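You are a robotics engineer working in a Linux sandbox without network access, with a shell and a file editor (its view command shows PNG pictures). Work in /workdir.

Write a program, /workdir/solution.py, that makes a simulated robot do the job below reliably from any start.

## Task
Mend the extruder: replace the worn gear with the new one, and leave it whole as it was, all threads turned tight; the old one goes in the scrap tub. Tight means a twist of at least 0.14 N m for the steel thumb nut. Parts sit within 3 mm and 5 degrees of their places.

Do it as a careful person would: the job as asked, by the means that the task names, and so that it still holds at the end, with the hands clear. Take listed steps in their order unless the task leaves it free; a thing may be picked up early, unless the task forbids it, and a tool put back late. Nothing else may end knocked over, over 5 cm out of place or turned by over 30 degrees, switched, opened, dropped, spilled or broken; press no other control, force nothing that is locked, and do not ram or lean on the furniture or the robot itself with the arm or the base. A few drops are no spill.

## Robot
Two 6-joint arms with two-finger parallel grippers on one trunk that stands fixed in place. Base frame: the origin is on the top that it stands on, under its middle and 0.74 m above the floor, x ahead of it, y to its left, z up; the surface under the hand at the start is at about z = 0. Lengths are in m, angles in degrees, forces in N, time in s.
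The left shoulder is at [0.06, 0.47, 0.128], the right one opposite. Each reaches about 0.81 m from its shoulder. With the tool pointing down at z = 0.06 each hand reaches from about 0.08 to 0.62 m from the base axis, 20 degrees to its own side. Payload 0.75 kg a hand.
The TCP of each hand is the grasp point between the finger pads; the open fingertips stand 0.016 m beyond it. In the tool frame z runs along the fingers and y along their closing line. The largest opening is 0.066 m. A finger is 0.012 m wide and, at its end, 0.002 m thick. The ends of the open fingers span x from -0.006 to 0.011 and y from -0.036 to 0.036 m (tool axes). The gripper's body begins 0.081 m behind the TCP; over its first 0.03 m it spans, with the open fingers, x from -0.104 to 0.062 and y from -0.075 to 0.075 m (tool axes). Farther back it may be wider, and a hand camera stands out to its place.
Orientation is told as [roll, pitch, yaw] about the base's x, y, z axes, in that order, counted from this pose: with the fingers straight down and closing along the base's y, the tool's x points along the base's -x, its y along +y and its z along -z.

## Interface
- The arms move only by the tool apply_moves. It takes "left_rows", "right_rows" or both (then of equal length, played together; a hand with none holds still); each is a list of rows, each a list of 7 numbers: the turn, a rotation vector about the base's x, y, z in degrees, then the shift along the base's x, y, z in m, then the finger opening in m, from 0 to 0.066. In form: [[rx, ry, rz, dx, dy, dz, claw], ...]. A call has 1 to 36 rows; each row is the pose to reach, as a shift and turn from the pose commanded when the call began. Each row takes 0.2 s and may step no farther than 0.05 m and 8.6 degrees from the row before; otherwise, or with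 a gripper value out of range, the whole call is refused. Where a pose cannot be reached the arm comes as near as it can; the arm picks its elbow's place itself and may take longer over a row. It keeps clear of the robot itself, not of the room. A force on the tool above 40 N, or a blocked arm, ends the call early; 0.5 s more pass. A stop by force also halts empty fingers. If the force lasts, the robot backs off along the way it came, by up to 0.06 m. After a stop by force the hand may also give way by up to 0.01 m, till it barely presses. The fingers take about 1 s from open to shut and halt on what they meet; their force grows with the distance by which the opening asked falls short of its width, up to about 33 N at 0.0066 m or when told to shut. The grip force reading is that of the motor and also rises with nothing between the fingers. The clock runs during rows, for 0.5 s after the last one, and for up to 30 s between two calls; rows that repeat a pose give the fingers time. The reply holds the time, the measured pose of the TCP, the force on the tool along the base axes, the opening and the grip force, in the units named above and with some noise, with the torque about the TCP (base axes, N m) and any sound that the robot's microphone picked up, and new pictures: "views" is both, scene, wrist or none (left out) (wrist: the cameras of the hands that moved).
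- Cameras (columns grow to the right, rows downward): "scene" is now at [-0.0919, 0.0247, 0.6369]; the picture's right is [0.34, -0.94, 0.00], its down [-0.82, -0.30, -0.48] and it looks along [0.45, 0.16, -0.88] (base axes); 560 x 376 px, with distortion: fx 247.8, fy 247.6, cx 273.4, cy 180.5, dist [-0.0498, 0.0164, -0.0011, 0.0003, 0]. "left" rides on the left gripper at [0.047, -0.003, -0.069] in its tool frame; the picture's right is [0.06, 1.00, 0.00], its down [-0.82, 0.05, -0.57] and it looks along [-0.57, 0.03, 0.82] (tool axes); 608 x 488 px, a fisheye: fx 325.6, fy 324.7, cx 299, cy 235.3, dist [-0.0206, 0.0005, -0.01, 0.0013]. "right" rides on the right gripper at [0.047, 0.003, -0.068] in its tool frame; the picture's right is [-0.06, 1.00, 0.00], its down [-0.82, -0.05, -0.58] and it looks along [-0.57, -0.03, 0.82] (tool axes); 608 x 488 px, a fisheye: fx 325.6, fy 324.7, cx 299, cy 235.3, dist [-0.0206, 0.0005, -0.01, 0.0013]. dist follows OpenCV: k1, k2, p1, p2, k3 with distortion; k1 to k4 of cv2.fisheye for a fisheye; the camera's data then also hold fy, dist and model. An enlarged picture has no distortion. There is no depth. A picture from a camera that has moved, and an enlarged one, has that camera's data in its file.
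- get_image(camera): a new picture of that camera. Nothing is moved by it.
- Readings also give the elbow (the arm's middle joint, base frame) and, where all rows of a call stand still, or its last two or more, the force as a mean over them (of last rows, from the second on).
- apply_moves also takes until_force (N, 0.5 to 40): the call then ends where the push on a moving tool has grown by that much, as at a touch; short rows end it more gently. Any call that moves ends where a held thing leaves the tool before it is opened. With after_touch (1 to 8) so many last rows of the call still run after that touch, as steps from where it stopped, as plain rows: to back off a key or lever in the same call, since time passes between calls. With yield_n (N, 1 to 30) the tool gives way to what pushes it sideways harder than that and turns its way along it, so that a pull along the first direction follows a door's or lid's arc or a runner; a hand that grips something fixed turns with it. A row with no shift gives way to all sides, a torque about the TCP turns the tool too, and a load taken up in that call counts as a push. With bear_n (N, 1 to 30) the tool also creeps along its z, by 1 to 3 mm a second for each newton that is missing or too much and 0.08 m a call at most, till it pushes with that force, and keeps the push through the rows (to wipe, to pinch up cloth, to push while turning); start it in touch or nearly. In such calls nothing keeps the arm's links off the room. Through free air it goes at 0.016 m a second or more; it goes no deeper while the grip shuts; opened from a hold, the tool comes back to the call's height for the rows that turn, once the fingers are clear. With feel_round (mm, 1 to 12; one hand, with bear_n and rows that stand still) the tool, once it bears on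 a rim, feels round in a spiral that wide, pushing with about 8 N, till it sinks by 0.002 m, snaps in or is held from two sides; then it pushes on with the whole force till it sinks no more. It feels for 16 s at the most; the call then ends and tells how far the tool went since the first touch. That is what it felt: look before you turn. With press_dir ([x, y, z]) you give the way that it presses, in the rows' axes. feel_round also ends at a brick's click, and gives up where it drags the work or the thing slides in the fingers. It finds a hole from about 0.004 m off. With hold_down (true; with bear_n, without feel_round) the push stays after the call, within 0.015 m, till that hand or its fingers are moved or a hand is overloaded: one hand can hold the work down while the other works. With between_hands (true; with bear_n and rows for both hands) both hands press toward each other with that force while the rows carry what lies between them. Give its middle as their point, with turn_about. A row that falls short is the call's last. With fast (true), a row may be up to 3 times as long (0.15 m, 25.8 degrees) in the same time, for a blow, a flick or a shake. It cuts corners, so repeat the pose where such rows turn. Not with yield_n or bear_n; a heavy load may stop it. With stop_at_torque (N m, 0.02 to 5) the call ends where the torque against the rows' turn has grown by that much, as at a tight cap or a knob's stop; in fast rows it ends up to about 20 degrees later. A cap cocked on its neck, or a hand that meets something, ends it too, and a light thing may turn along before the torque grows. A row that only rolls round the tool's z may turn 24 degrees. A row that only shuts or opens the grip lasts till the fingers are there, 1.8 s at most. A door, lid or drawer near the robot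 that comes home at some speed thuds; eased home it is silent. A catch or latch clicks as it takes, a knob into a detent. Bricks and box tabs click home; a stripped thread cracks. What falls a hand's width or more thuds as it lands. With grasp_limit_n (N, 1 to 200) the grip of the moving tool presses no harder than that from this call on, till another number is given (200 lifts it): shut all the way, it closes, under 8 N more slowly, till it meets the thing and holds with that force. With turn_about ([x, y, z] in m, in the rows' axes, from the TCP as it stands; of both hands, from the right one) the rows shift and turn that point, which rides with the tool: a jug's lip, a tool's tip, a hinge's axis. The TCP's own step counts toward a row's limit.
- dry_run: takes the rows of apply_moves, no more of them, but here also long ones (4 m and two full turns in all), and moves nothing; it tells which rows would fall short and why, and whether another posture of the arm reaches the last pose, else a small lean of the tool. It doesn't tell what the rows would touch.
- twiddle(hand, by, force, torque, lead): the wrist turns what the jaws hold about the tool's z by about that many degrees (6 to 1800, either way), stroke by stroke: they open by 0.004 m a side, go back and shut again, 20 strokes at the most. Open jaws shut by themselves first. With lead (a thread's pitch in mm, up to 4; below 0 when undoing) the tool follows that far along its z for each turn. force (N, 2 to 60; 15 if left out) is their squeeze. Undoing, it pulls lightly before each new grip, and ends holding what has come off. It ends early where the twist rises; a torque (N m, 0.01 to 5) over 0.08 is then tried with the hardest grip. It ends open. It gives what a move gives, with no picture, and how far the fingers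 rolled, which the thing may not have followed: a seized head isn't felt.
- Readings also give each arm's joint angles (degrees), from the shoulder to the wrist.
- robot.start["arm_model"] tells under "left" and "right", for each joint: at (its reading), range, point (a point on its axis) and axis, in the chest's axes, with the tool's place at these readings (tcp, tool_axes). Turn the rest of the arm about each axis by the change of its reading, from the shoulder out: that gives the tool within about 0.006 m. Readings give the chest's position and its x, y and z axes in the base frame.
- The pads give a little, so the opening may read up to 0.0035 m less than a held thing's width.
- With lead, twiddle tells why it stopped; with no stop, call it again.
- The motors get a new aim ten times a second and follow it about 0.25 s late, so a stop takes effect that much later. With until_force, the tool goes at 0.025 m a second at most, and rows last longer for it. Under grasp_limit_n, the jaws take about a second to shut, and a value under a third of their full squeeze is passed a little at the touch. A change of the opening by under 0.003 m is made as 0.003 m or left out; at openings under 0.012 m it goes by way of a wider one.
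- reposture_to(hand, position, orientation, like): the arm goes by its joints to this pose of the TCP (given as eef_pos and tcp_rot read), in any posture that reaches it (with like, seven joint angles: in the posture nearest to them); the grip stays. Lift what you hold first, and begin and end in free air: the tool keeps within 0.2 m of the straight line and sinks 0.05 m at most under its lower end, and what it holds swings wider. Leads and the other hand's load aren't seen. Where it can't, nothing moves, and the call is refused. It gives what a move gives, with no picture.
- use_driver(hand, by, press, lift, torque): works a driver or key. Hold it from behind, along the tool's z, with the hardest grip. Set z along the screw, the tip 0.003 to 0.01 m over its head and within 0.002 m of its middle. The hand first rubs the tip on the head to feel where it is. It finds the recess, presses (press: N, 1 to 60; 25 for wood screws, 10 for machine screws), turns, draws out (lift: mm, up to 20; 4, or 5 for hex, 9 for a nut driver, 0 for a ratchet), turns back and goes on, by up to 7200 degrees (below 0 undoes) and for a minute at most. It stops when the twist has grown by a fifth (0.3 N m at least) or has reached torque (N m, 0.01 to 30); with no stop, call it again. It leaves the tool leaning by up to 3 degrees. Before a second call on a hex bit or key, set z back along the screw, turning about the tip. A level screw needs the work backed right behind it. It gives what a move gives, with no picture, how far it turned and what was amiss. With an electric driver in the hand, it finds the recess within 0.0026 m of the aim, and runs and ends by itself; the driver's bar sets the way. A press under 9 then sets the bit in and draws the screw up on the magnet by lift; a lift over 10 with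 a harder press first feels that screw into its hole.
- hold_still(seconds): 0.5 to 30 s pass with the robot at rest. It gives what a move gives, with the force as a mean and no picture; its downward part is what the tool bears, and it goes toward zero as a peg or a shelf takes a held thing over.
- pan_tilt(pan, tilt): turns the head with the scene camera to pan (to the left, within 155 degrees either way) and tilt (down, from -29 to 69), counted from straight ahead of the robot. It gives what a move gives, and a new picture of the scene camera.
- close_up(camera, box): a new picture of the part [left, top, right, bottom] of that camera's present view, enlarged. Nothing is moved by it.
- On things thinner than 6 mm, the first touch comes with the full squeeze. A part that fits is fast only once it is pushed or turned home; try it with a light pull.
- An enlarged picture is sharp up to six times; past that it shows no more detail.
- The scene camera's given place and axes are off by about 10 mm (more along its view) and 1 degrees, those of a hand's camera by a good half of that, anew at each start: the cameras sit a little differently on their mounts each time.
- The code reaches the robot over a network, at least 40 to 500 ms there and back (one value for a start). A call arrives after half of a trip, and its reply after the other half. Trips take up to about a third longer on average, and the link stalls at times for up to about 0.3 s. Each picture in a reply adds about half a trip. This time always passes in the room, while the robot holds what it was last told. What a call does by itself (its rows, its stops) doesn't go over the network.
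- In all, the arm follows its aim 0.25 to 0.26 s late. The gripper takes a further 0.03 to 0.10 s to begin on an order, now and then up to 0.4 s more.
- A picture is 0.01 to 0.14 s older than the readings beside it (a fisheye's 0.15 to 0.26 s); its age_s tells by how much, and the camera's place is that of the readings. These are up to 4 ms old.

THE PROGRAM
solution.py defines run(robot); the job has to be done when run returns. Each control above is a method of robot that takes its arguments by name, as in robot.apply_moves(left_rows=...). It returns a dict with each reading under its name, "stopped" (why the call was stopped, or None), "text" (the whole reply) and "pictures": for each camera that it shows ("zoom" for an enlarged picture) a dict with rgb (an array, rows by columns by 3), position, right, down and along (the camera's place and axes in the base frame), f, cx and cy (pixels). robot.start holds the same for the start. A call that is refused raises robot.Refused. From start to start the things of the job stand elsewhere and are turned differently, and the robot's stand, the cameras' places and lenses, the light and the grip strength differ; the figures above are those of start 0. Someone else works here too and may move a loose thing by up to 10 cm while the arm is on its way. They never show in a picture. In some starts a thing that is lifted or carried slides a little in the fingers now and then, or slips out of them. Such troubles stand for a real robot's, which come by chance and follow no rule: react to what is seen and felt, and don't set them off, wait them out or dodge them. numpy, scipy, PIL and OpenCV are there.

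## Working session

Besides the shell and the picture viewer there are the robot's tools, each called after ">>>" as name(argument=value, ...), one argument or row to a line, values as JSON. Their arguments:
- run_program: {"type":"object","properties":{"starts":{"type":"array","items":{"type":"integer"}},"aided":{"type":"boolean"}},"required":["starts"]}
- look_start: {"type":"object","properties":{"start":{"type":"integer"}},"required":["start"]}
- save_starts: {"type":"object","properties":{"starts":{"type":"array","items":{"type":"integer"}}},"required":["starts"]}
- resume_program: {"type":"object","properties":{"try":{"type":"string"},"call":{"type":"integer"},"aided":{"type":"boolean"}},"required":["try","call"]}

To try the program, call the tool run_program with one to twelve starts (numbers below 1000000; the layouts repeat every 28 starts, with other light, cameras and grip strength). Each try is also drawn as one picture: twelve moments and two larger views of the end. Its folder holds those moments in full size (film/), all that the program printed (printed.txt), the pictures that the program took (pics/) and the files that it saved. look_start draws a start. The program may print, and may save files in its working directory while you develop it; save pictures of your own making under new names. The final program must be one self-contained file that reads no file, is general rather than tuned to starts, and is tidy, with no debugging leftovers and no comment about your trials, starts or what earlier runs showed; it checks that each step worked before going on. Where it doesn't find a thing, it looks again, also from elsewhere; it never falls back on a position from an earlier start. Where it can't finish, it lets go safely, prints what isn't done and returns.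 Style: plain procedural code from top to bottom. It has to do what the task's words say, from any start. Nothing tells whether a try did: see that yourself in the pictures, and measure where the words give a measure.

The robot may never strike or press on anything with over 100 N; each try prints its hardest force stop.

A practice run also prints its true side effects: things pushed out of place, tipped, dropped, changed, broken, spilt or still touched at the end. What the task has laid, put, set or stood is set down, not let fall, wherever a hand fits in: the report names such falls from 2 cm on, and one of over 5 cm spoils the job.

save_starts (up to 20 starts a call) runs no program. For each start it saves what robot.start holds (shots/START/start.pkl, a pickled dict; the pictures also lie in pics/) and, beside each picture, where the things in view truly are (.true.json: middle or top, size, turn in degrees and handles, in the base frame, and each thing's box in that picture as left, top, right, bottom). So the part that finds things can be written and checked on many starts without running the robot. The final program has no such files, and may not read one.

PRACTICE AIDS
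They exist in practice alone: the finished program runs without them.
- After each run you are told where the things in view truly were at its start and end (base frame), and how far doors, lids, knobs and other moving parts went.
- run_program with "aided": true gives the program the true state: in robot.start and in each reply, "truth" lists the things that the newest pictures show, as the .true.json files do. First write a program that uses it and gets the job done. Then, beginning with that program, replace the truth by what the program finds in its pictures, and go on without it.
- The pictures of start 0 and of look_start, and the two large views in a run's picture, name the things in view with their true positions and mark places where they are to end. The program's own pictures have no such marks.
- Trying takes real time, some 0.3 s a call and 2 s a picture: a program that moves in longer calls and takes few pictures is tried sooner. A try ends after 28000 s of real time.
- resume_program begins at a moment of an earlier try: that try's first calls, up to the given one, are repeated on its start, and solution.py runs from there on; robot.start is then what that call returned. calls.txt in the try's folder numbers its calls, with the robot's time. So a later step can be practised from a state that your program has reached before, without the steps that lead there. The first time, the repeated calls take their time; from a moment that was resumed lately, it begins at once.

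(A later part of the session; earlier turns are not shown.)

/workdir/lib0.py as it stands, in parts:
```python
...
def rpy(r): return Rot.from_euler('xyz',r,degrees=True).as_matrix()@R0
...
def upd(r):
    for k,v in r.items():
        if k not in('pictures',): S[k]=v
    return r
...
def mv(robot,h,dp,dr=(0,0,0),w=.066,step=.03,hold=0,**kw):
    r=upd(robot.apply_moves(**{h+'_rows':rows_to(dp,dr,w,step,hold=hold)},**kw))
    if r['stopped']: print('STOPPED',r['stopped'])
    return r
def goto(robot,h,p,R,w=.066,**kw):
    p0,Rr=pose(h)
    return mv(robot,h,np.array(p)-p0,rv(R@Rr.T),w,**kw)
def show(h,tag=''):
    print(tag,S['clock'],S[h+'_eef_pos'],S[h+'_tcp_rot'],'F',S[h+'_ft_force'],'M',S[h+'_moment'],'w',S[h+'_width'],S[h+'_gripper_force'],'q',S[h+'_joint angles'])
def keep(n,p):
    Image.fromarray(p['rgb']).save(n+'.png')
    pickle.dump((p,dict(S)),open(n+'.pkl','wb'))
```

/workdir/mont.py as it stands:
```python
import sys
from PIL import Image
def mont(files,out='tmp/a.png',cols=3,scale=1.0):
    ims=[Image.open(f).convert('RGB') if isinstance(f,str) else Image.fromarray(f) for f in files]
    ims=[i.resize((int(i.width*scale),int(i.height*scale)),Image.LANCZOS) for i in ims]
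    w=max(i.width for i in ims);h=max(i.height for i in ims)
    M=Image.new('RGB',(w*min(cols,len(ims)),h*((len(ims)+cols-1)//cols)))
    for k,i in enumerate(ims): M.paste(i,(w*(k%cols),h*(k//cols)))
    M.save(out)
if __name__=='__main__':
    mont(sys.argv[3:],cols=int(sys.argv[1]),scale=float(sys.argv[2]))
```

>>> run_program(
  starts=[7],
)

```text
start 7: the program ran to its end; ended at 178 s after 94 calls; force stops 0; side effects: none; picture: runs/006_start7/film.png
truly, at the start (base frame, m): new gear middle [0.027, -0.296, 0.014], turned 119.0 degrees; gear bridge middle [0.095, -0.02, 0.09], turned -90.0 degrees; steel thumb nut middle [0.095, 0.034, 0.101], turned -90.0 degrees; steel thumb nut middle [0.095, -0.074, 0.101], turned -90.0 degrees; worn gear middle [0.095, -0.028, 0.062], turned -90.0 degrees; scrap tub top [0.095, 0.25, 0.004], turned -90.0 degrees
truly, at the end (base frame, m): new gear middle [0.027, -0.296, 0.014], turned 119.0 degrees; gear bridge middle [0.095, -0.02, 0.09], turned -90.0 degrees; steel thumb nut middle [0.095, 0.034, 0.101], turned -90.0 degrees; steel thumb nut middle [0.095, -0.074, 0.101], turned -90.0 degrees; worn gear middle [0.095, -0.028, 0.062], turned -90.0 degrees; scrap tub top [0.095, 0.25, 0.004], turned -90.0 degrees; gear holder middle [0.105, -0.21, 0.009], turned -90.0 degrees; leaflet middle [0.255, -0.026, 0.142], turned -94.0 degrees; scrap tub middle [0.095, 0.25, 0.015], turned -90.0 degrees
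0.  0. ] [0.4, 7.8, 2.9]
step 1 -1 [ 0.3  5.7 -0.6] [0.1 0.  0. ] [1.3, 8.5, 2.1]
step 1 -1 [-0.1  4.4 -2.5] [-0.2 -0.  -0. ] [1.0, 11.8, 1.8]
step 2 1 [-0.1  4.3 -2.5] [-0.2 -0.  -0. ] [1.3, 7.9, 0.2]
step 2 1 [-0.1  4.2 -2.4] [-0.2 -0.  -0. ] [0.3, 5.6, -2.0]
step 2 1 [-0.1  3.6 -2.4] [-0.3 -0.  -0. ] [-0.6, 3.7, -3.1]
step 2 1 [ 0.1  3.  -2. ] [-0.5 -0.  -0. ] [-0.2, 4.9, -4.3]
step 2 1 [-0.2  2.1 -1.7] [-0.7 -0.   0. ] [0.4, 2.4, -4.9]
step 2 1 [-0.2  2.  -1.4] [-0.7 -0.   0. ] [-0.7, 0.6, -6.1]
step 2 -1 [-0.3  2.1 -0.8] [-0.7 -0.   0. ] [1.3, 1.8, -3.5]
step 2 -1 [-0.3  2.2 -0.5] [-0.6 -0.  -0. ] [1.0, 3.5, -2.3]
step 2 -1 [-0.2  2.5 -0.3] [-0.5 -0.  -0. ] [0.9, 4.4, -1.0]
step 2 -1 [-0.1  3.4 -0.2] [-0.2 -0.  -0. ] [1.2, 6.4, 1.5]
step 2 -1 [ 0.   3.6 -0.2] [-0.1 -0.  -0. ] [0.8, 8.4, 1.5]
step 2 -1 [-0.1  4.6 -0.9] [0.1 0.  0. ] [1.0, 9.0, 2.6]
t 24.447781085968018
dith 0.003 1 [0, 0, 0] [-0.7  3.1 -2.9] [0. 0. 0.] [-0.2, 4.5, -1.8]
dith 0.003 1 [0.002, 0, 0] [ 1.9  2.7 -2.9] [ 0.  -0.1  0.1] [1.3, 0.0, -2.6]
dith 0.003 1 [0, 0.002, 0] [ 1.3  5.1 -0.2] [0.5 0.  0.1] [-0.3, -2.2, -1.3]
dith 0.003 1 [0, 0, 0.002] [2.  4.1 1.3] [ 0.2 -0.1  0.1] [-0.2, -4.1, -3.6]
dith 0.003 1 [-0.002, -0.002, -0.002] [ 0.4  3.2 -2.6] [0.1 0.  0.2] [1.5, 1.7, -1.7]
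dith 0.005 1.5 [0, 0, 0] [-0.7  3.6 -1.6] [ 0.2 -0.2 -0.2] [0.6, 1.8, -2.0]
dith 0.005 1.5 [0.002, 0, 0] [ 2.   2.2 -2. ] [ 0.   0.  -0.1] [0.6, -1.2, -2.8]
dith 0.005 1.5 [0, 0.002, 0] [2.  5.1 0.8] [0.7 0.  0.1] [0.3, -0.7, -0.5]
dith 0.005 1.5 [0, 0, 0.002] [1.9 5.8 2.1] [ 0.8  0.1 -0. ] [1.1, 3.0, 1.8]
dith 0.005 1.5 [-0.002, -0.002, -0.002] [-0.4  3.1 -1.4] [ 0.3  0.  -0.1] [0.1, -0.9, -1.0]
dith 0.005 0 [0, 0, 0] [-0.7  2.4 -2.6] [-0.1 -0.  -0.1] [0.8, -0.3, -2.3]
dith 0.005 0 [0.002, 0, 0] [ 1.8  2.6 -2.6] [-0.1 -0.  -0.1] [-0.1, 4.9, -0.3]
dith 0.005 0 [0, 0.002, 0] [ 1.4  5.  -1.3] [ 0.1  0.  -0.1] [0.3, 2.7, 0.4]
dith 0.005 0 [0, 0, 0.002] [ 1.2  5.1 -0.1] [ 0.   0.  -0.1] [0.9, 4.0, 1.7]
dith 0.005 0 [-0.002, -0.002, -0.002] [-0.6  2.7 -2.4] [ 0.   0.  -0.1] [0.5, 3.9, 0.6]
dith 0.008 2 [0, 0, 0] [-1.7  2.9 -3.1] [ 0.1 -0.1  0. ] [-1.3, 4.3, -1.0]
dith 0.008 2 [0.002, 0, 0] [ 0.7  2.1 -2.3] [0.1 0.  0. ] [0.3, 2.8, 0.1]
dith 0.008 2 [0, 0.002, 0] [0.4 4.4 0.3] [0.5 0.  0. ] [-1.0, -6.5, -1.9]
dith 0.008 2 [0, 0, 0.002] [0.8 4.4 1.8] [ 0.4  0.  -0.1] [-0.3, -3.3, -3.5]
dith 0.008 2 [-0.002, -0.002, -0.002] [-1.9  2.6 -2.8] [ 0.1  0.  -0.1] [-0.5, 4.2, -1.0]
t 71.00821471214294
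t 108.52545833587646
```

```bash
cd /workdir; head -26 runs/006_start7/printed.txt | cut -c1-150; python3 mont.py 3 1 runs/006_start7/z{0,2,3,4,5,6}.png
```

```text
 7.5 [0.0944, -0.075, 0.1487] [-0.1, 0.6, 90.3] F [-0.9, -9.7, -1.1] M [-0.17, 0.08, -0.02] w 0.066 0.1 q [85.1, 9.0, 0.0, 93.8, -0.1, 77.8, -5.3]
step 0 1 [ 0.1  0.5 -0.1] [0.1 0.  0. ] [-1.0, -10.6, -1.2]
step 0 1 [0.2 1.4 0.7] [0.2 0.  0. ] [-1.4, -10.1, -3.2]
step 0 1 [0.9 1.4 0.9] [ 0.3  0.  -0. ] [-1.3, -7.2, -1.8]
step 0 1 [2.  1.2 0.7] [ 0.3  0.  -0. ] [-0.7, -7.3, -1.3]
step 0 1 [3.  1.4 0.8] [ 0.3  0.  -0. ] [-1.8, -8.4, -0.9]
step 0 1 [4.  1.7 1. ] [ 0.3  0.  -0. ] [-1.8, -8.5, -2.4]
step 0 -1 [4.1 1.9 1.1] [ 0.3  0.  -0. ] [-1.8, -6.8, -1.0]
step 0 -1 [4.1 2.  1.1] [0.4 0.  0. ] [-0.1, -7.1, -1.8]
step 0 -1 [3.2 2.  1.3] [0.4 0.  0. ] [0.0, -7.4, -2.5]
step 0 -1 [2.5 2.2 1.1] [0.4 0.  0. ] [-0.5, -8.1, -2.1]
step 0 -1 [1.4 2.4 1.3] [0.4 0.  0. ] [-0.7, -2.6, 0.0]
step 0 -1 [1.4 2.5 1.3] [0.4 0.  0. ] [0.3, -2.7, -1.5]
step 1 1 [0.1 2.7 1.2] [0.4 0.  0. ] [-0.9, -8.0, -2.4]
step 1 1 [0.1 3.2 1.2] [0.4 0.  0. ] [-0.5, -10.9, -2.7]
step 1 1 [0.3 4.  1.2] [0.4 0.  0. ] [-1.2, -10.8, -3.5]
step 1 1 [0.4 5.  1.3] [0.4 0.  0. ] [-0.3, -10.9, -3.4]
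step 1 1 [0.5 5.7 0.6] [ 0.3  0.  -0. ] [-0.5, -10.7, -2.2]
step 1 1 [0.4 7.  0.8] [0.4 0.  0. ] [-0.6, -11.5, -3.5]
step 1 -1 [0.4 7.3 0.8] [0.4 0.  0. ] [0.1, -3.5, -0.7]
step 1 -1 [0.4 7.4 0.8] [0.4 0.  0. ] [0.7, -3.6, -0.6]
step 1 -1 [0.3 7.4 0.8] [ 0.4 -0.1  0. ] [0.8, 2.2, 0.9]
step 1 -1 [ 0.3  5.8 -0.5] [0.1 0.  0. ] [0.4, 7.8, 2.9]
step 1 -1 [ 0.3  5.7 -0.6] [0.1 0.  0. ] [1.3, 8.5, 2.1]
step 1 -1 [-0.1  4.4 -2.5] [-0.2 -0.  -0. ] [1.0, 11.8, 1.8]
step 2 1 [-0.1  4.3 -2.5] [-0.2 -0.  -0. ] [1.3, 7.9, 0.2]
```

View /workdir/tmp/a.png

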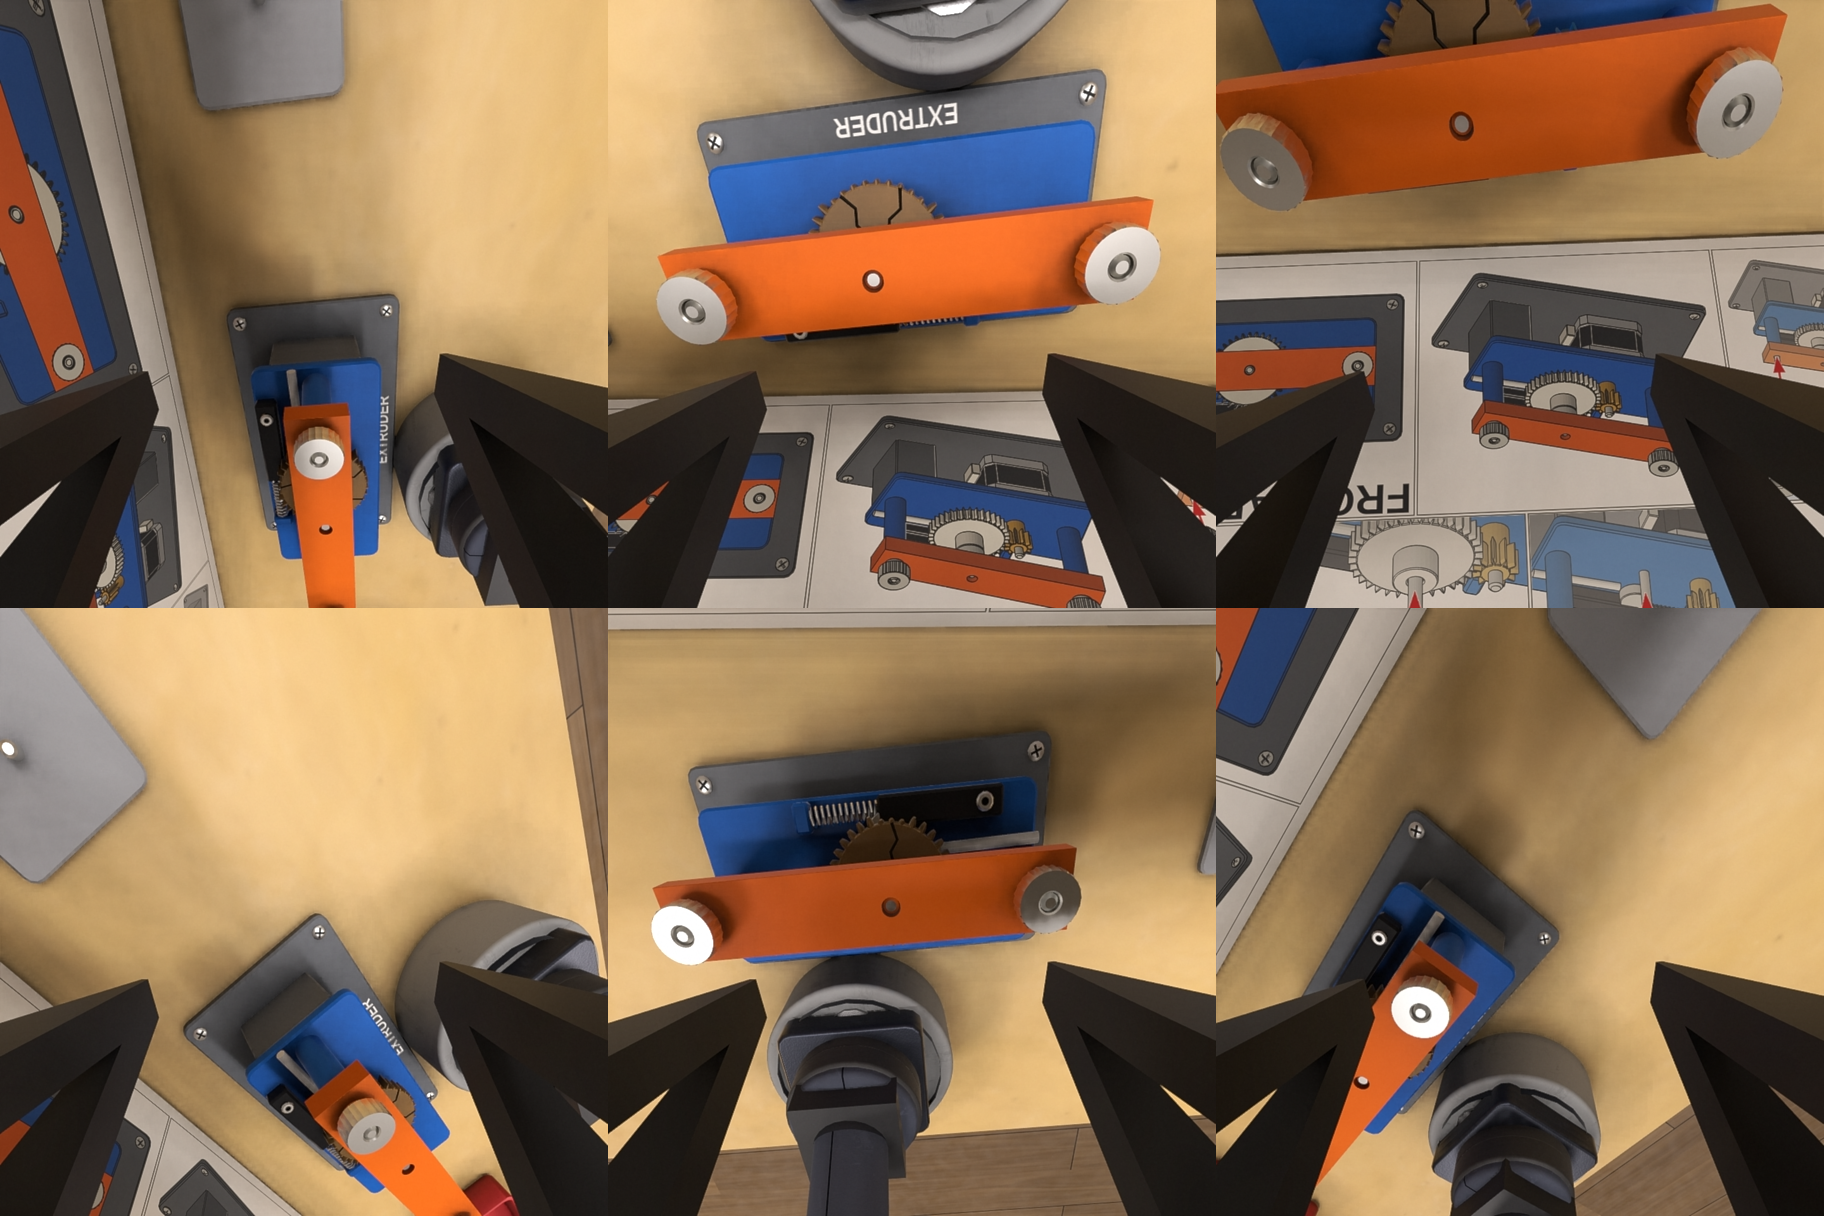

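```bash
cd /workdir; cat > ba0.py <<'E'
import pickle,numpy as np
from scipy.optimize import least_squares
from scipy.spatial.transform import Rotation as Rot
obs={0:{'s+-':(239,324),'s--':(386,311),'s-+':(384,519),'n-':(319,459),'h':(325,529),'p--':(376,360),'p+-':(252,367)},
2:{'b--':(51,256),'b-+':(545,200),'n-':(83,308),'n+':(514,265),'h':(265,281),'s--':(107,142),'s-+':(480,93)},
5:{'s++':(95,177),'s+-':(428,142),'n+':(75,327),'n-':(442,294),'h':(283,299),'b++':(45,280),'b+-':(468,241)},
4:{'s+-':(201,426),'s--':(319,323),'s-+':(430,487),'n-':(372,524),'h':(408,560)},
6:{'s+-':(200,222),'s--':(328,330),'n-':(205,404),'h':(146,473)}}
P={k:pickle.load(open(f'runs/006_start7/z{k}.pkl','rb'))[0] for k in obs}
def pt(n,m):
    sg=[1 if c=='+' else -1 for c in n[1:]]
    if n[0]=='s': return np.array([m[0]*sg[0]+m[3],m[1]*sg[1]+m[4],m[2]])
    if n[0]=='b': return np.array([.012*sg[0],.064*sg[1],.095])
    if n[0]=='n': return np.array([0,.054*sg[0],.107])
    if n[0]=='h': return np.array([0,-.008,.095])
def res(x):
    r=[]
    for i,k in enumerate(obs):
        p=P[k];d=x[5+6*i:11+6*i]
        R=Rot.from_rotvec(d[:3]).as_matrix()@np.array([p['right'],p['down'],p['along']]).T
        c=p['position']+d[3:]-[.095,-.02,0]
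        for n,uv in obs[k].items():
            if n[0]=='p':continue
            q=(pt(n,x)-c)@R
            r+=list(q[:2]/q[2]*p['f']+[p['cx'],p['cy']]-uv)
    return np.array(r)
x=np.zeros(5+6*len(obs));x[:3]=.035,.065,.004
s=least_squares(res,x);print(np.round(s.x[:5]*1000,2),np.round(s.fun,1))
out={}
for i,k in enumerate(obs):
    p=P[k];d=s.x[5+6*i:11+6*i];print(k,np.round(np.degrees(d[:3]),2),np.round(d[3:]*1000,1),p['f'],p['cx'],p['cy'],p['rgb'].shape)
    R=Rot.from_rotvec(d[:3]).as_matrix()@np.array([p['right'],p['down'],p['along']]).T
    out[k]=(R,p['position']+d[3:]-[.095,-.02,0])
pickle.dump(out,open('tmp/ba0.pkl','wb'))
import cv2
from mont import mont
ims=[]
for k,z in ((2,.004),(2,.048),(5,.048),(0,.048)):
    p=P[k];R,c=out[k]
    Y,X=np.meshgrid(np.arange(-.085,.085,.0002),np.arange(-.055,.055,.0002))
    q=(np.stack([X,Y,X*0+z],-1)-c)@R
    uv=(q[...,:2]/q[...,2:]*p['f']+[p['cx'],p['cy']]).astype('f4')
    im=cv2.remap(p['rgb'],uv[...,0],uv[...,1],cv2.INTER_CUBIC)
    for a in range(25,850,50): cv2.line(im,(a,0),(a,549),(255,255,255) if a==425 else (0,200,0),1)
    for a in range(25,550,50): cv2.line(im,(0,a),(849,a),(255,255,255) if a==275 else (0,200,0),1)
    ims.append(im)
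mont(ims,cols=2)
E
python3 ba0.py
```

```text
[ 4.143e+01  7.682e+01 -2.820e+00 -1.620e+00  2.000e-02] [ 0.1  0.6  0.4 -0.6 -0.5  0.2 -0.2  0.1  0.2 -0.2 -0.6 -0.8 -0.3 -0.3
  0.9  1.2  0.3 -0.2 -0.7  0.   0.3 -0.4  0.1  0.4  0.  -0.6  0.5  0.7
  0.   0.8 -0.4  0.3  0.9  0.  -0.3 -0.2 -0.6 -1.2  0.  -0.5 -0.4  0.5
  0.2 -0.3  0.2 -0.3 -0.1  0.5 -0.4 -0.3  0.2  0.6 -0.2  0.   0.3 -0.2]
0 [-2.96  0.13 -2.11] [-0.5 -0.3 18.3] 423.0 301.5 457.1 (608, 608, 3)
2 [-0.79  1.76 -1.9 ] [7.9 1.5 7.1] 423.0 301.5 457.1 (608, 608, 3)
5 [-1.03 -1.37 -2.02] [-2.1 -4.   8. ] 423.0 301.5 457.1 (608, 608, 3)
4 [-3.51  0.99 -1.3 ] [ 2.4 -4.6 18.7] 423.0 301.5 457.1 (608, 608, 3)
6 [-2.67  0.09 -1.71] [ 0.7 -2.2 16.5] 423.0 301.5 457.1 (608, 608, 3)
```

View /workdir/tmp/a.png

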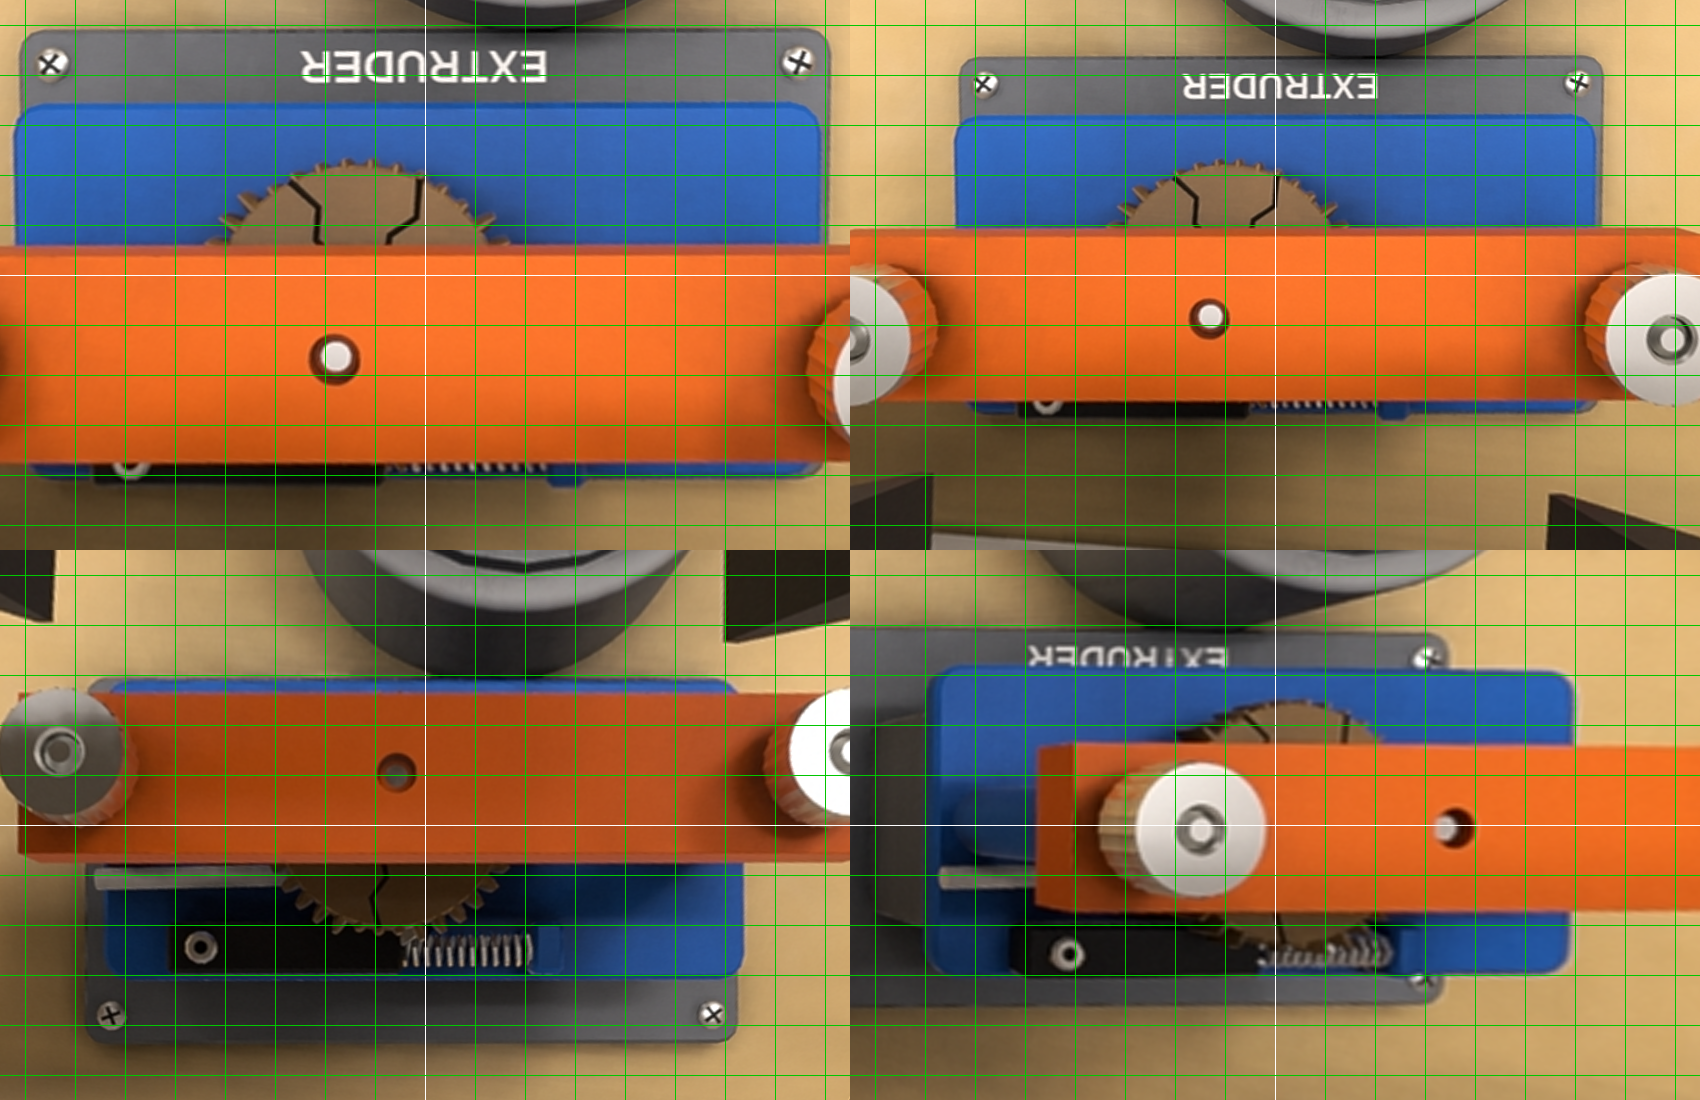

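```bash
cd /workdir; cat > vis.py <<'E'
import numpy as np, cv2
from scipy.spatial.transform import Rotation as Rot

def rm(v): return Rot.from_rotvec(np.radians(v)).as_matrix()
def rv(R): return np.degrees(Rot.from_matrix(R).as_rotvec())

def ring(r,z,x=0.,y=0.,n=48):
    a=np.arange(n)*2*np.pi/n
    return np.stack([x+r*np.cos(a),y+r*np.sin(a),np.full(n,z)],1)
def rounded(hx,hy,r,z,x=0.,y=0.):
    a=np.radians(np.arange(0,91,15))
    q=np.stack([hx-r+r*np.cos(a),hy-r+r*np.sin(a)],1)
    q=np.vstack([q*s for s in((1,1),(1,-1),(-1,1),(-1,-1))])
    return np.column_stack([q+[x,y],np.full(len(q),z)])

def project(pic,q):
    return q[...,:2]/np.maximum(q[...,2:],1.)*pic['f']+[pic['cx'],pic['cy']]

def chroma(c):
    l=np.log(c+8.)
    return l[...,0]-l[...,1],l[...,2]-l[...,1]
def ramp(v,a,b): return np.clip((v-a)/(b-a),0,1)
def like(kind,c):
    a,b=chroma(c)
    if kind=='blue': return ramp(b-a,.35,.65)
    if kind=='orange': return ramp(a,.42,.6)*ramp(-b,.2,.45)
    if kind=='wood': return ramp(-b,.17,.3)*ramp(a,.55,.45)
    if kind=='dark': return ramp(c.max(-1),70,45)
def gate(kind,ci,co):
    if kind in('blue','orange'): return like(kind,ci)*(1-like(kind,co))
    if kind=='plate': return (1-like('wood',ci))*(1-like('blue',ci))*like('wood',co)
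    return 1.

def outline_points(pic,model,R,t,gap):
    """Points on the outlines of convex bodies (listed front to back) that no earlier body hides."""
    h,w=pic['rgb'].shape[:2]
    hidden=pic['hidden'].copy() if 'hidden' in pic else np.zeros((h,w),np.uint8)
    out=[]
    for k,(kind,V,hides) in enumerate(model):
        uv=project(pic,V@R.T+t)
        i=cv2.convexHull(uv.astype('f4'),returnPoints=False)[:,0]
        if kind:
            j=np.roll(i,-1)
            d=uv[j]-uv[i]; L=np.linalg.norm(d,axis=1)+1e-9; s=np.r_[0,np.cumsum(L)]
            n=int(np.clip(s[-1]/gap,16,600))
            at=(np.arange(n)+.5)*s[-1]/n
            e=np.searchsorted(s,at)-1
            u=((at-s[e])/L[e])[:,None]
            zi,zj=(V[i[e]]@R[2]+t[2])[:,None],(V[j[e]]@R[2]+t[2])[:,None]
            u=u/zj/(u/zj+(1-u)/zi)
            P=V[i[e]]*(1-u)+V[j[e]]*u
            N=np.stack([d[e,1],-d[e,0]],1)/L[e,None]
            p=project(pic,P@R.T+t)
            ok=(p>4).all(1)&(p<[w-5,h-5]).all(1)
            ok[ok]=hidden[p[ok,1].astype(int),p[ok,0].astype(int)]==0
            out.append((k,kind,P[ok],N[ok],p[ok],np.stack([i[e],j[e]],1)[ok],u[ok]))
        if hides:
            poly=np.clip(uv[i],-5000,5000).round().astype(np.int32)
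            cv2.fillConvexPoly(hidden,poly,1); cv2.polylines(hidden,[poly],True,1,7)
    return out

def find_edges(pic,kind,p,N,reach):
    """Offset along each normal of the best edge of this kind, and its strength."""
    if 'float' not in pic: pic['float']=pic['rgb'].astype('f4')
    s=np.arange(-reach-5,reach+6)
    T=N[:,::-1]*[1,-1]
    prof=0
    for o in(-1.5,0,1.5):
        g=(p[:,None]+N[:,None]*s[None,:,None]+T[:,None]*o).astype('f4')
        prof=prof+cv2.remap(pic['float'],g[...,0],g[...,1],cv2.INTER_LINEAR,borderMode=cv2.BORDER_REPLICATE)/3
    m=2*reach+3
    sl=lambda o:prof[:,4+o:4+o+m]
    grad=np.linalg.norm(sl(-1)-sl(1),axis=2)
    ci,co=(sl(-2)+sl(-3)+sl(-4))/3,(sl(2)+sl(3)+sl(4))/3
    score=grad*gate(kind,ci,co)
    score=score[:,1:-1]*((grad[:,1:-1]>=grad[:,:-2])&(grad[:,1:-1]>=grad[:,2:]))
    b=np.argmax(score*(1-.5*(np.arange(-reach,reach+1)/(reach+1))**2),1)
    r=np.arange(len(p))
    g0,g1,g2=grad[r,b],grad[r,b+1],grad[r,b+2]
    off=b-reach+np.clip(.5*(g0-g2)/np.minimum(g0-2*g1+g2,-1e-6),-.5,.5)
    return off,score[r,b]

def fit(pic,model,R,t,reaches=(12,6,3,3),prior=(5.,10.),gap=5):
    """Pose (R,t: model to camera, mm) that lays the model's outlines on the picture's edges."""
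    R0,t0=R,t
    for reach in reaches:
        P,N,Q,W,tot=[],[],[],[],0
        for k,kind,Pk,Nk,pk,_,_ in outline_points(pic,model,R,t,gap):
            if len(pk):
                off,sc=find_edges(pic,kind,pk,Nk,reach)
                P.append(Pk);N.append(Nk);Q.append(pk+Nk*off[:,None]);W.append(ramp(sc,6,25))
        if not P: return R,t,0,0,9
        P,N,Q,W=map(np.concatenate,(P,N,Q,W))
        for it in range(6):
            A=P@R.T;q=A+t
            e=((Q-project(pic,q))*N).sum(1)
            g=np.column_stack([N,-(N*q[:,:2]).sum(1)/q[:,2]])*pic['f']/q[:,2:]
            J=np.hstack([np.cross(A,g)*np.pi/180,g])
            c=max(.6,reach*.6*.7**it)
            w=W/(1+(e/c)**2)**2/c**2
            pw=np.repeat(1/np.array(prior)**2,3)
            d=np.linalg.solve(J.T@(J*w[:,None])+np.diag(pw),J.T@(w*e)+pw*np.r_[rv(R0@R.T),t0-t])
            R=rm(d[:3])@R;t=t+d[3:]
    good=(W>.3)&(abs(e)<1.5)
    return R,t,int(good.sum()),good.mean(),float(np.sqrt((e[good]**2).mean())) if good.any() else 9

def draw(pic,model,R,t,scale=1,gap=5):
    im=cv2.resize(pic['rgb'],None,fx=scale,fy=scale,interpolation=cv2.INTER_CUBIC)
    for k,kind,P,N,p,_,_ in outline_points(pic,model,R,t,gap):
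        if not len(p): continue
        off,sc=find_edges(pic,kind,p,N,3)
        for a,o,s in zip(p,off,sc):
            u=((a+.5)*scale-.5).round().astype(int)
            cv2.circle(im,tuple(map(int,u)),1 if scale>1 else 0,(0,255,0) if s>10 and abs(o)<1 else (255,0,255) if s>10 else (255,0,0),-1)
    return im
E
cat > ba.py <<'E'
import numpy as np
from vis import *
from scipy.optimize import least_squares
from scipy.sparse import lil_matrix
def bundle(views,mk,par,free,reaches=(8,5,3,3),verbose=True,gap=5):
    """views: list of [pic,R,t,state]; mk(par,state)->model"""
    for reach in reaches:
        rowsJ=[];es=[];Ws=[];ks=[]
        H=np.zeros((len(free)+6*len(views),)*2);b=np.zeros(len(H))
        data=[]
        for vi,(pic,R,t,st) in enumerate(views):
            m=mk(par,st)
            dm=[mk({**par,n:par[n]+1e-3},st) for n in free]
            for k,kind,P,N,p,ij,u in outline_points(pic,m,R,t,gap):
                if not len(p): continue
                off,sc=find_edges(pic,kind,p,N,reach)
                q=P@R.T+t
                g=np.column_stack([N,-(N*q[:,:2]).sum(1)/q[:,2]])*pic['f']/q[:,2:]
                J=np.zeros((len(p),len(H)))
                for a,d in enumerate(dm):
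                    D=(d[k][1]-m[k][1])/1e-3
                    J[:,a]=(((D[ij[:,0]]*(1-u)+D[ij[:,1]]*u)@R.T)*g).sum(1)
                o=len(free)+6*vi
                J[:,o:o+6]=np.hstack([np.cross(P@R.T,g)*np.pi/180,g])
                rowsJ.append(J);es.append(off);Ws.append(ramp(sc,6,25))
        J=np.vstack(rowsJ);e0=np.concatenate(es);W=np.concatenate(Ws);d=np.zeros(len(H))
        for it in range(8):
            e=e0-J@d;c=max(.6,reach*.6*.7**it);w=W/(1+(e/c)**2)**2/c**2
            H=J.T@(J*w[:,None])+np.eye(len(H))*.3
            d=np.linalg.solve(H,J.T@(w*e0))
        for a,n in enumerate(free): par[n]+=d[a]
        for vi,v in enumerate(views):
            o=len(free)+6*vi
            v[1]=rm(d[o:o+3])@v[1];v[2]=v[2]+d[o+3:o+6]
        good=(W>.3)&(abs(e)<1.5)
    sd=np.sqrt(np.diag(np.linalg.inv(H)))
    if verbose:
        print('good',good.mean().round(2),'rms',np.sqrt((e[good]**2).mean()).round(3))
        print('  '.join(f'{n}={par[n]:.2f}({sd[a]:.2f})' for a,n in enumerate(free)))
    return par
E
cat > t1.py <<'E'
import pickle
from ba import *
from mont import mont
par=dict(bx=46,by=80,bx0=-1.5,by0=0,bz=4,br=6,px=30,py=64,px0=0,py0=0,pz=48,pz0=42,pr=6,nz=106,nr=9,hy=-8,hr=3,gx=12,gy=64,gz=95,gz0=85,ny=54,cr=3.3)
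def mk(p,st):
    m=[]
    for s in(-1,1):
        m+=[('any',ring(p['cr'],p['nz'],0,s*p['ny']),False),('any',ring(p['nr'],p['nz'],0,s*p['ny']),True),(None,np.vstack([ring(9,z,0,s*54) for z in(95,106)]),True)]
    m+=[('any',ring(p['hr'],p['gz'],0,p['hy']),False)]
    m+=[('orange',np.vstack([rounded(p['gx'],p['gy'],.01,z) for z in(p['gz'],p['gz0'])]),True)]
    m+=[(None,np.vstack([ring(24,z,0,-8) for z in(58,66)]),True)]
    m+=[(None,np.vstack([rounded(5,40,.1,z,25,-14) for z in(48,57)]),True)]
    m+=[('blue',np.vstack([rounded(p['px']-c,p['py']-c,p['pr']-c,z,p['px0'],p['py0']) for c,z in((.8,p['pz']),(0,p['pz']-.8),(0,p['pz0']+.8),(.8,p['pz0']))]),True)]
    m+=[('plate',np.vstack([rounded(p['bx']-c,p['by']-c,p['br']-c,z,p['bx0'],p['by0']) for c,z in((.8,p['bz']),(0,p['bz']-.8),(0,p['bz']-3.2))]),True)]
    return m
init=pickle.load(open('tmp/ba0.pkl','rb'))
views=[]
for k,(R,c) in init.items():
    p=pickle.load(open(f'runs/006_start7/z{k}.pkl','rb'))[0]
    p['hidden']=cv2.dilate(cv2.morphologyEx((p['rgb'].max(2)<60).astype('u1'),cv2.MORPH_OPEN,np.ones((9,9))),np.ones((9,9)))
    views.append([p,R.T,-R.T@c*1000,None])
free=[n for n in par if n not in('gy','gz')]
bundle(views,mk,par,free,(14,10,8,5,3,3,2,2))
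for p,R,t,_ in views:
    Rr=np.array([p['right'],p['down'],p['along']]).T
    print(np.round(rv(R.T@Rr.T),2),np.round(-R.T@t-(p['position']-[.095,-.02,0])*1000,1))
mont([draw(p,mk(par,s),R,t,1) for p,R,t,s in views[:3]],cols=3)
E
python3 t1.py
```

```text
good 0.98 rms 0.191
bx=45.26(0.08)  by=80.38(0.12)  bx0=0.08(0.09)  by0=-0.06(0.11)  bz=5.36(0.29)  br=5.67(0.16)  px=30.09(0.04)  py=63.92(0.10)  px0=0.02(0.05)  py0=0.00(0.07)  pz=48.35(0.22)  pz0=42.37(0.22)  pr=5.47(0.15)  nz=107.12(0.07)  nr=8.67(0.01)  hy=-7.66(0.05)  hr=2.93(0.03)  gx=12.02(0.01)  gz0=84.95(0.14)  ny=54.02(0.04)  cr=3.31(0.02)
[-0.72 -0.67 -1.93] [-1.9 -0.2  7.4]
[-0.92 -0.7  -2.03] [2.6 2.2 5.8]
[-0.79 -0.76 -2.07] [-0.9 -4.7  7.2]
[-1.43  0.   -1.37] [ 0.5 -0.1  7.2]
[-0.66 -0.66 -1.91] [-2.1 -2.9  7.5]
```

View /workdir/tmp/a.png

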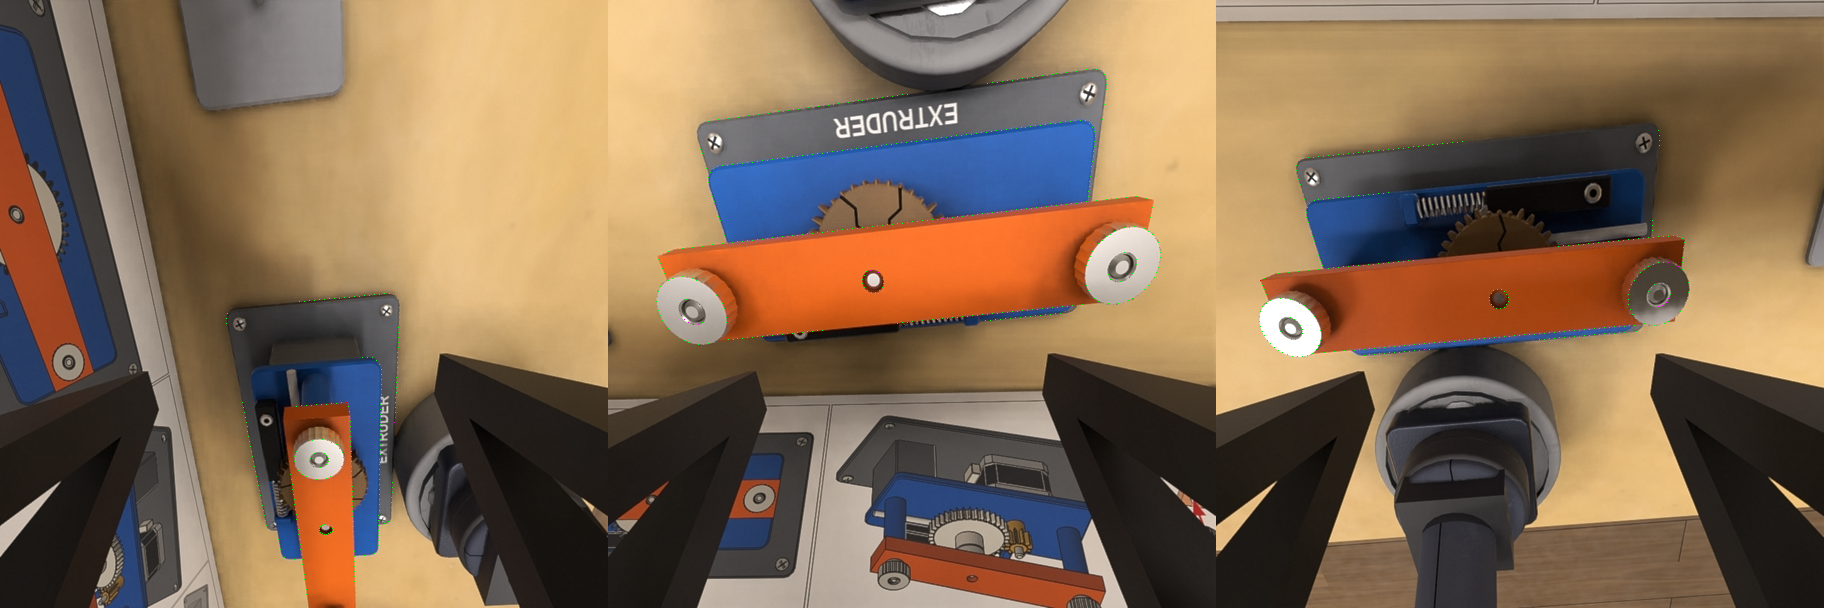

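```bash
cd /workdir
cat lib0.py > solution.py; cat >> solution.py <<'E'
def run(robot):
    upd(robot.start)
    h='right'
    goto(robot,h,[.15,-.35,.33],rpy([0,0,45]))
    goto(robot,h,[.05,-.17,.12],rpy([0,0,0]))
    goto(robot,h,[.12,-.27,.06],rpy([0,0,0]))
    for i,w in enumerate((.066,.045,.03,.018,.01,0)):
        mv(robot,h,[0,0,0],w=w,hold=6);show(h)
        keep(f'f{i}',robot.close_up(camera=h,box=[140,100,460,420])['pictures']['zoom'])
    goto(robot,h,[.08,-.2,.2],rpy([0,0,90]),w=.03)
    goto(robot,h,[.08,-.1,.2],rpy([0,0,90]),w=.03)
    goto(robot,'left',[.15,.3,.33],rpy([0,0,-90]))
    goto(robot,'left',[.08,.1,.19],rpy([-55,0,0])@R0@rpy([0,0,-90]));show('left')
    keep('l0',robot.close_up(camera='left',box=[170,100,430,360])['pictures']['zoom'])
    keep('l0w',robot.get_image(camera='left')['pictures']['left'])
    goto(robot,h,[.08,-.1,.2],rpy([0,0,0]),w=.03)
    keep('l1',robot.close_up(camera='left',box=[170,100,430,360])['pictures']['zoom'])
    keep('l1w',robot.get_image(camera='left')['pictures']['left'])
E
```

```text
(no output)
```

>>> run_program(
  starts=[7],
)

```text
start 7: the program ran to its end; ended at 44 s after 24 calls; force stops 0; side effects: none; picture: runs/007_start7/film.png
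truly, at the start (base frame, m): new gear middle [0.027, -0.296, 0.014], turned 119.0 degrees; gear bridge middle [0.095, -0.02, 0.09], turned -90.0 degrees; steel thumb nut middle [0.095, 0.034, 0.101], turned -90.0 degrees; steel thumb nut middle [0.095, -0.074, 0.101], turned -90.0 degrees; worn gear middle [0.095, -0.028, 0.062], turned -90.0 degrees; scrap tub top [0.095, 0.25, 0.004], turned -90.0 degrees
truly, at the end (base frame, m): new gear middle [0.027, -0.296, 0.014], turned 119.0 degrees; gear bridge middle [0.095, -0.02, 0.09], turned -90.0 degrees; steel thumb nut middle [0.095, 0.034, 0.101], turned -90.0 degrees; steel thumb nut middle [0.095, -0.074, 0.101], turned -90.0 degrees; worn gear middle [0.095, -0.028, 0.062], turned -90.0 degrees; scrap tub top [0.095, 0.25, 0.004], turned -90.0 degrees; leaflet middle [0.255, -0.026, 0.142], turned -94.0 degrees; gear holder middle [0.105, -0.21, 0.009], turned -90.0 degrees; scrap tub middle [0.095, 0.25, 0.015], turned -90.0 degrees
 10.0 [0.1177, -0.2667, 0.0615] [0.2, -0.1, -0.2] F [2.9, 7.7, 0.3] M [-0.23, 0.0, 0.04] w 0.066 0.1 q [74.1, -18.0, 0.0, 142.7, 0.0, 55.1, 74.3]
 13.2 [0.1176, -0.2669, 0.0613] [0.3, -0.1, -0.2] F [2.0, 7.3, -1.1] M [-0.21, -0.02, 0.01] w 0.0451 0.0 q [74.1, -18.0, 0.0, 142.8, 0.0, 55.0, 74.3]
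 16.5 [0.1176, -0.2671, 0.0612] [0.3, -0.1, -0.2] F [0.9, 6.4, -0.4] M [-0.24, 0.01, 0.03] w 0.0299 0.1 q [74.1, -18.1, 0.0, 142.8, 0.1, 54.9, 74.3]
 19.8 [0.1174, -0.2674, 0.0609] [0.2, -0.1, -0.2] F [0.4, 1.8, -2.5] M [0.2, -0.07, -0.02] w 0.0179 0.1 q [74.1, -18.1, 0.0, 142.8, 0.1, 55.0, 74.3]
 22.8 [0.1178, -0.2674, 0.0609] [0.3, -0.1, -0.2] F [1.4, 6.2, -0.8] M [-0.18, 0.0, 0.06] w 0.0099 0.1 q [74.0, -18.1, 0.0, 142.9, 0.1, 55.0, 74.1]
 26.1 [0.1178, -0.2675, 0.0609] [0.3, 0.0, -0.2] F [-1.0, -3.4, -0.6] M [0.19, -0.07, 0.01] w 0.0 25.8 q [74.0, -18.1, 0.0, 142.9, 0.1, 55.0, 74.1]
 37.7 [0.0809, 0.0977, 0.1917] [0.8, -55.0, -90.5] F [0.9, -1.0, 4.3] M [0.11, -0.06, -0.08] w 0.066 0.0 q [84.6, -23.5, 0.0, 137.2, 19.7, 12.1, -22.7]
```

```bash
cd /workdir; python3 mont.py 3 0.9 runs/007_start7/{f0,f2,f5,l0,l1,l1w}.png
```

```text
(no output)
```

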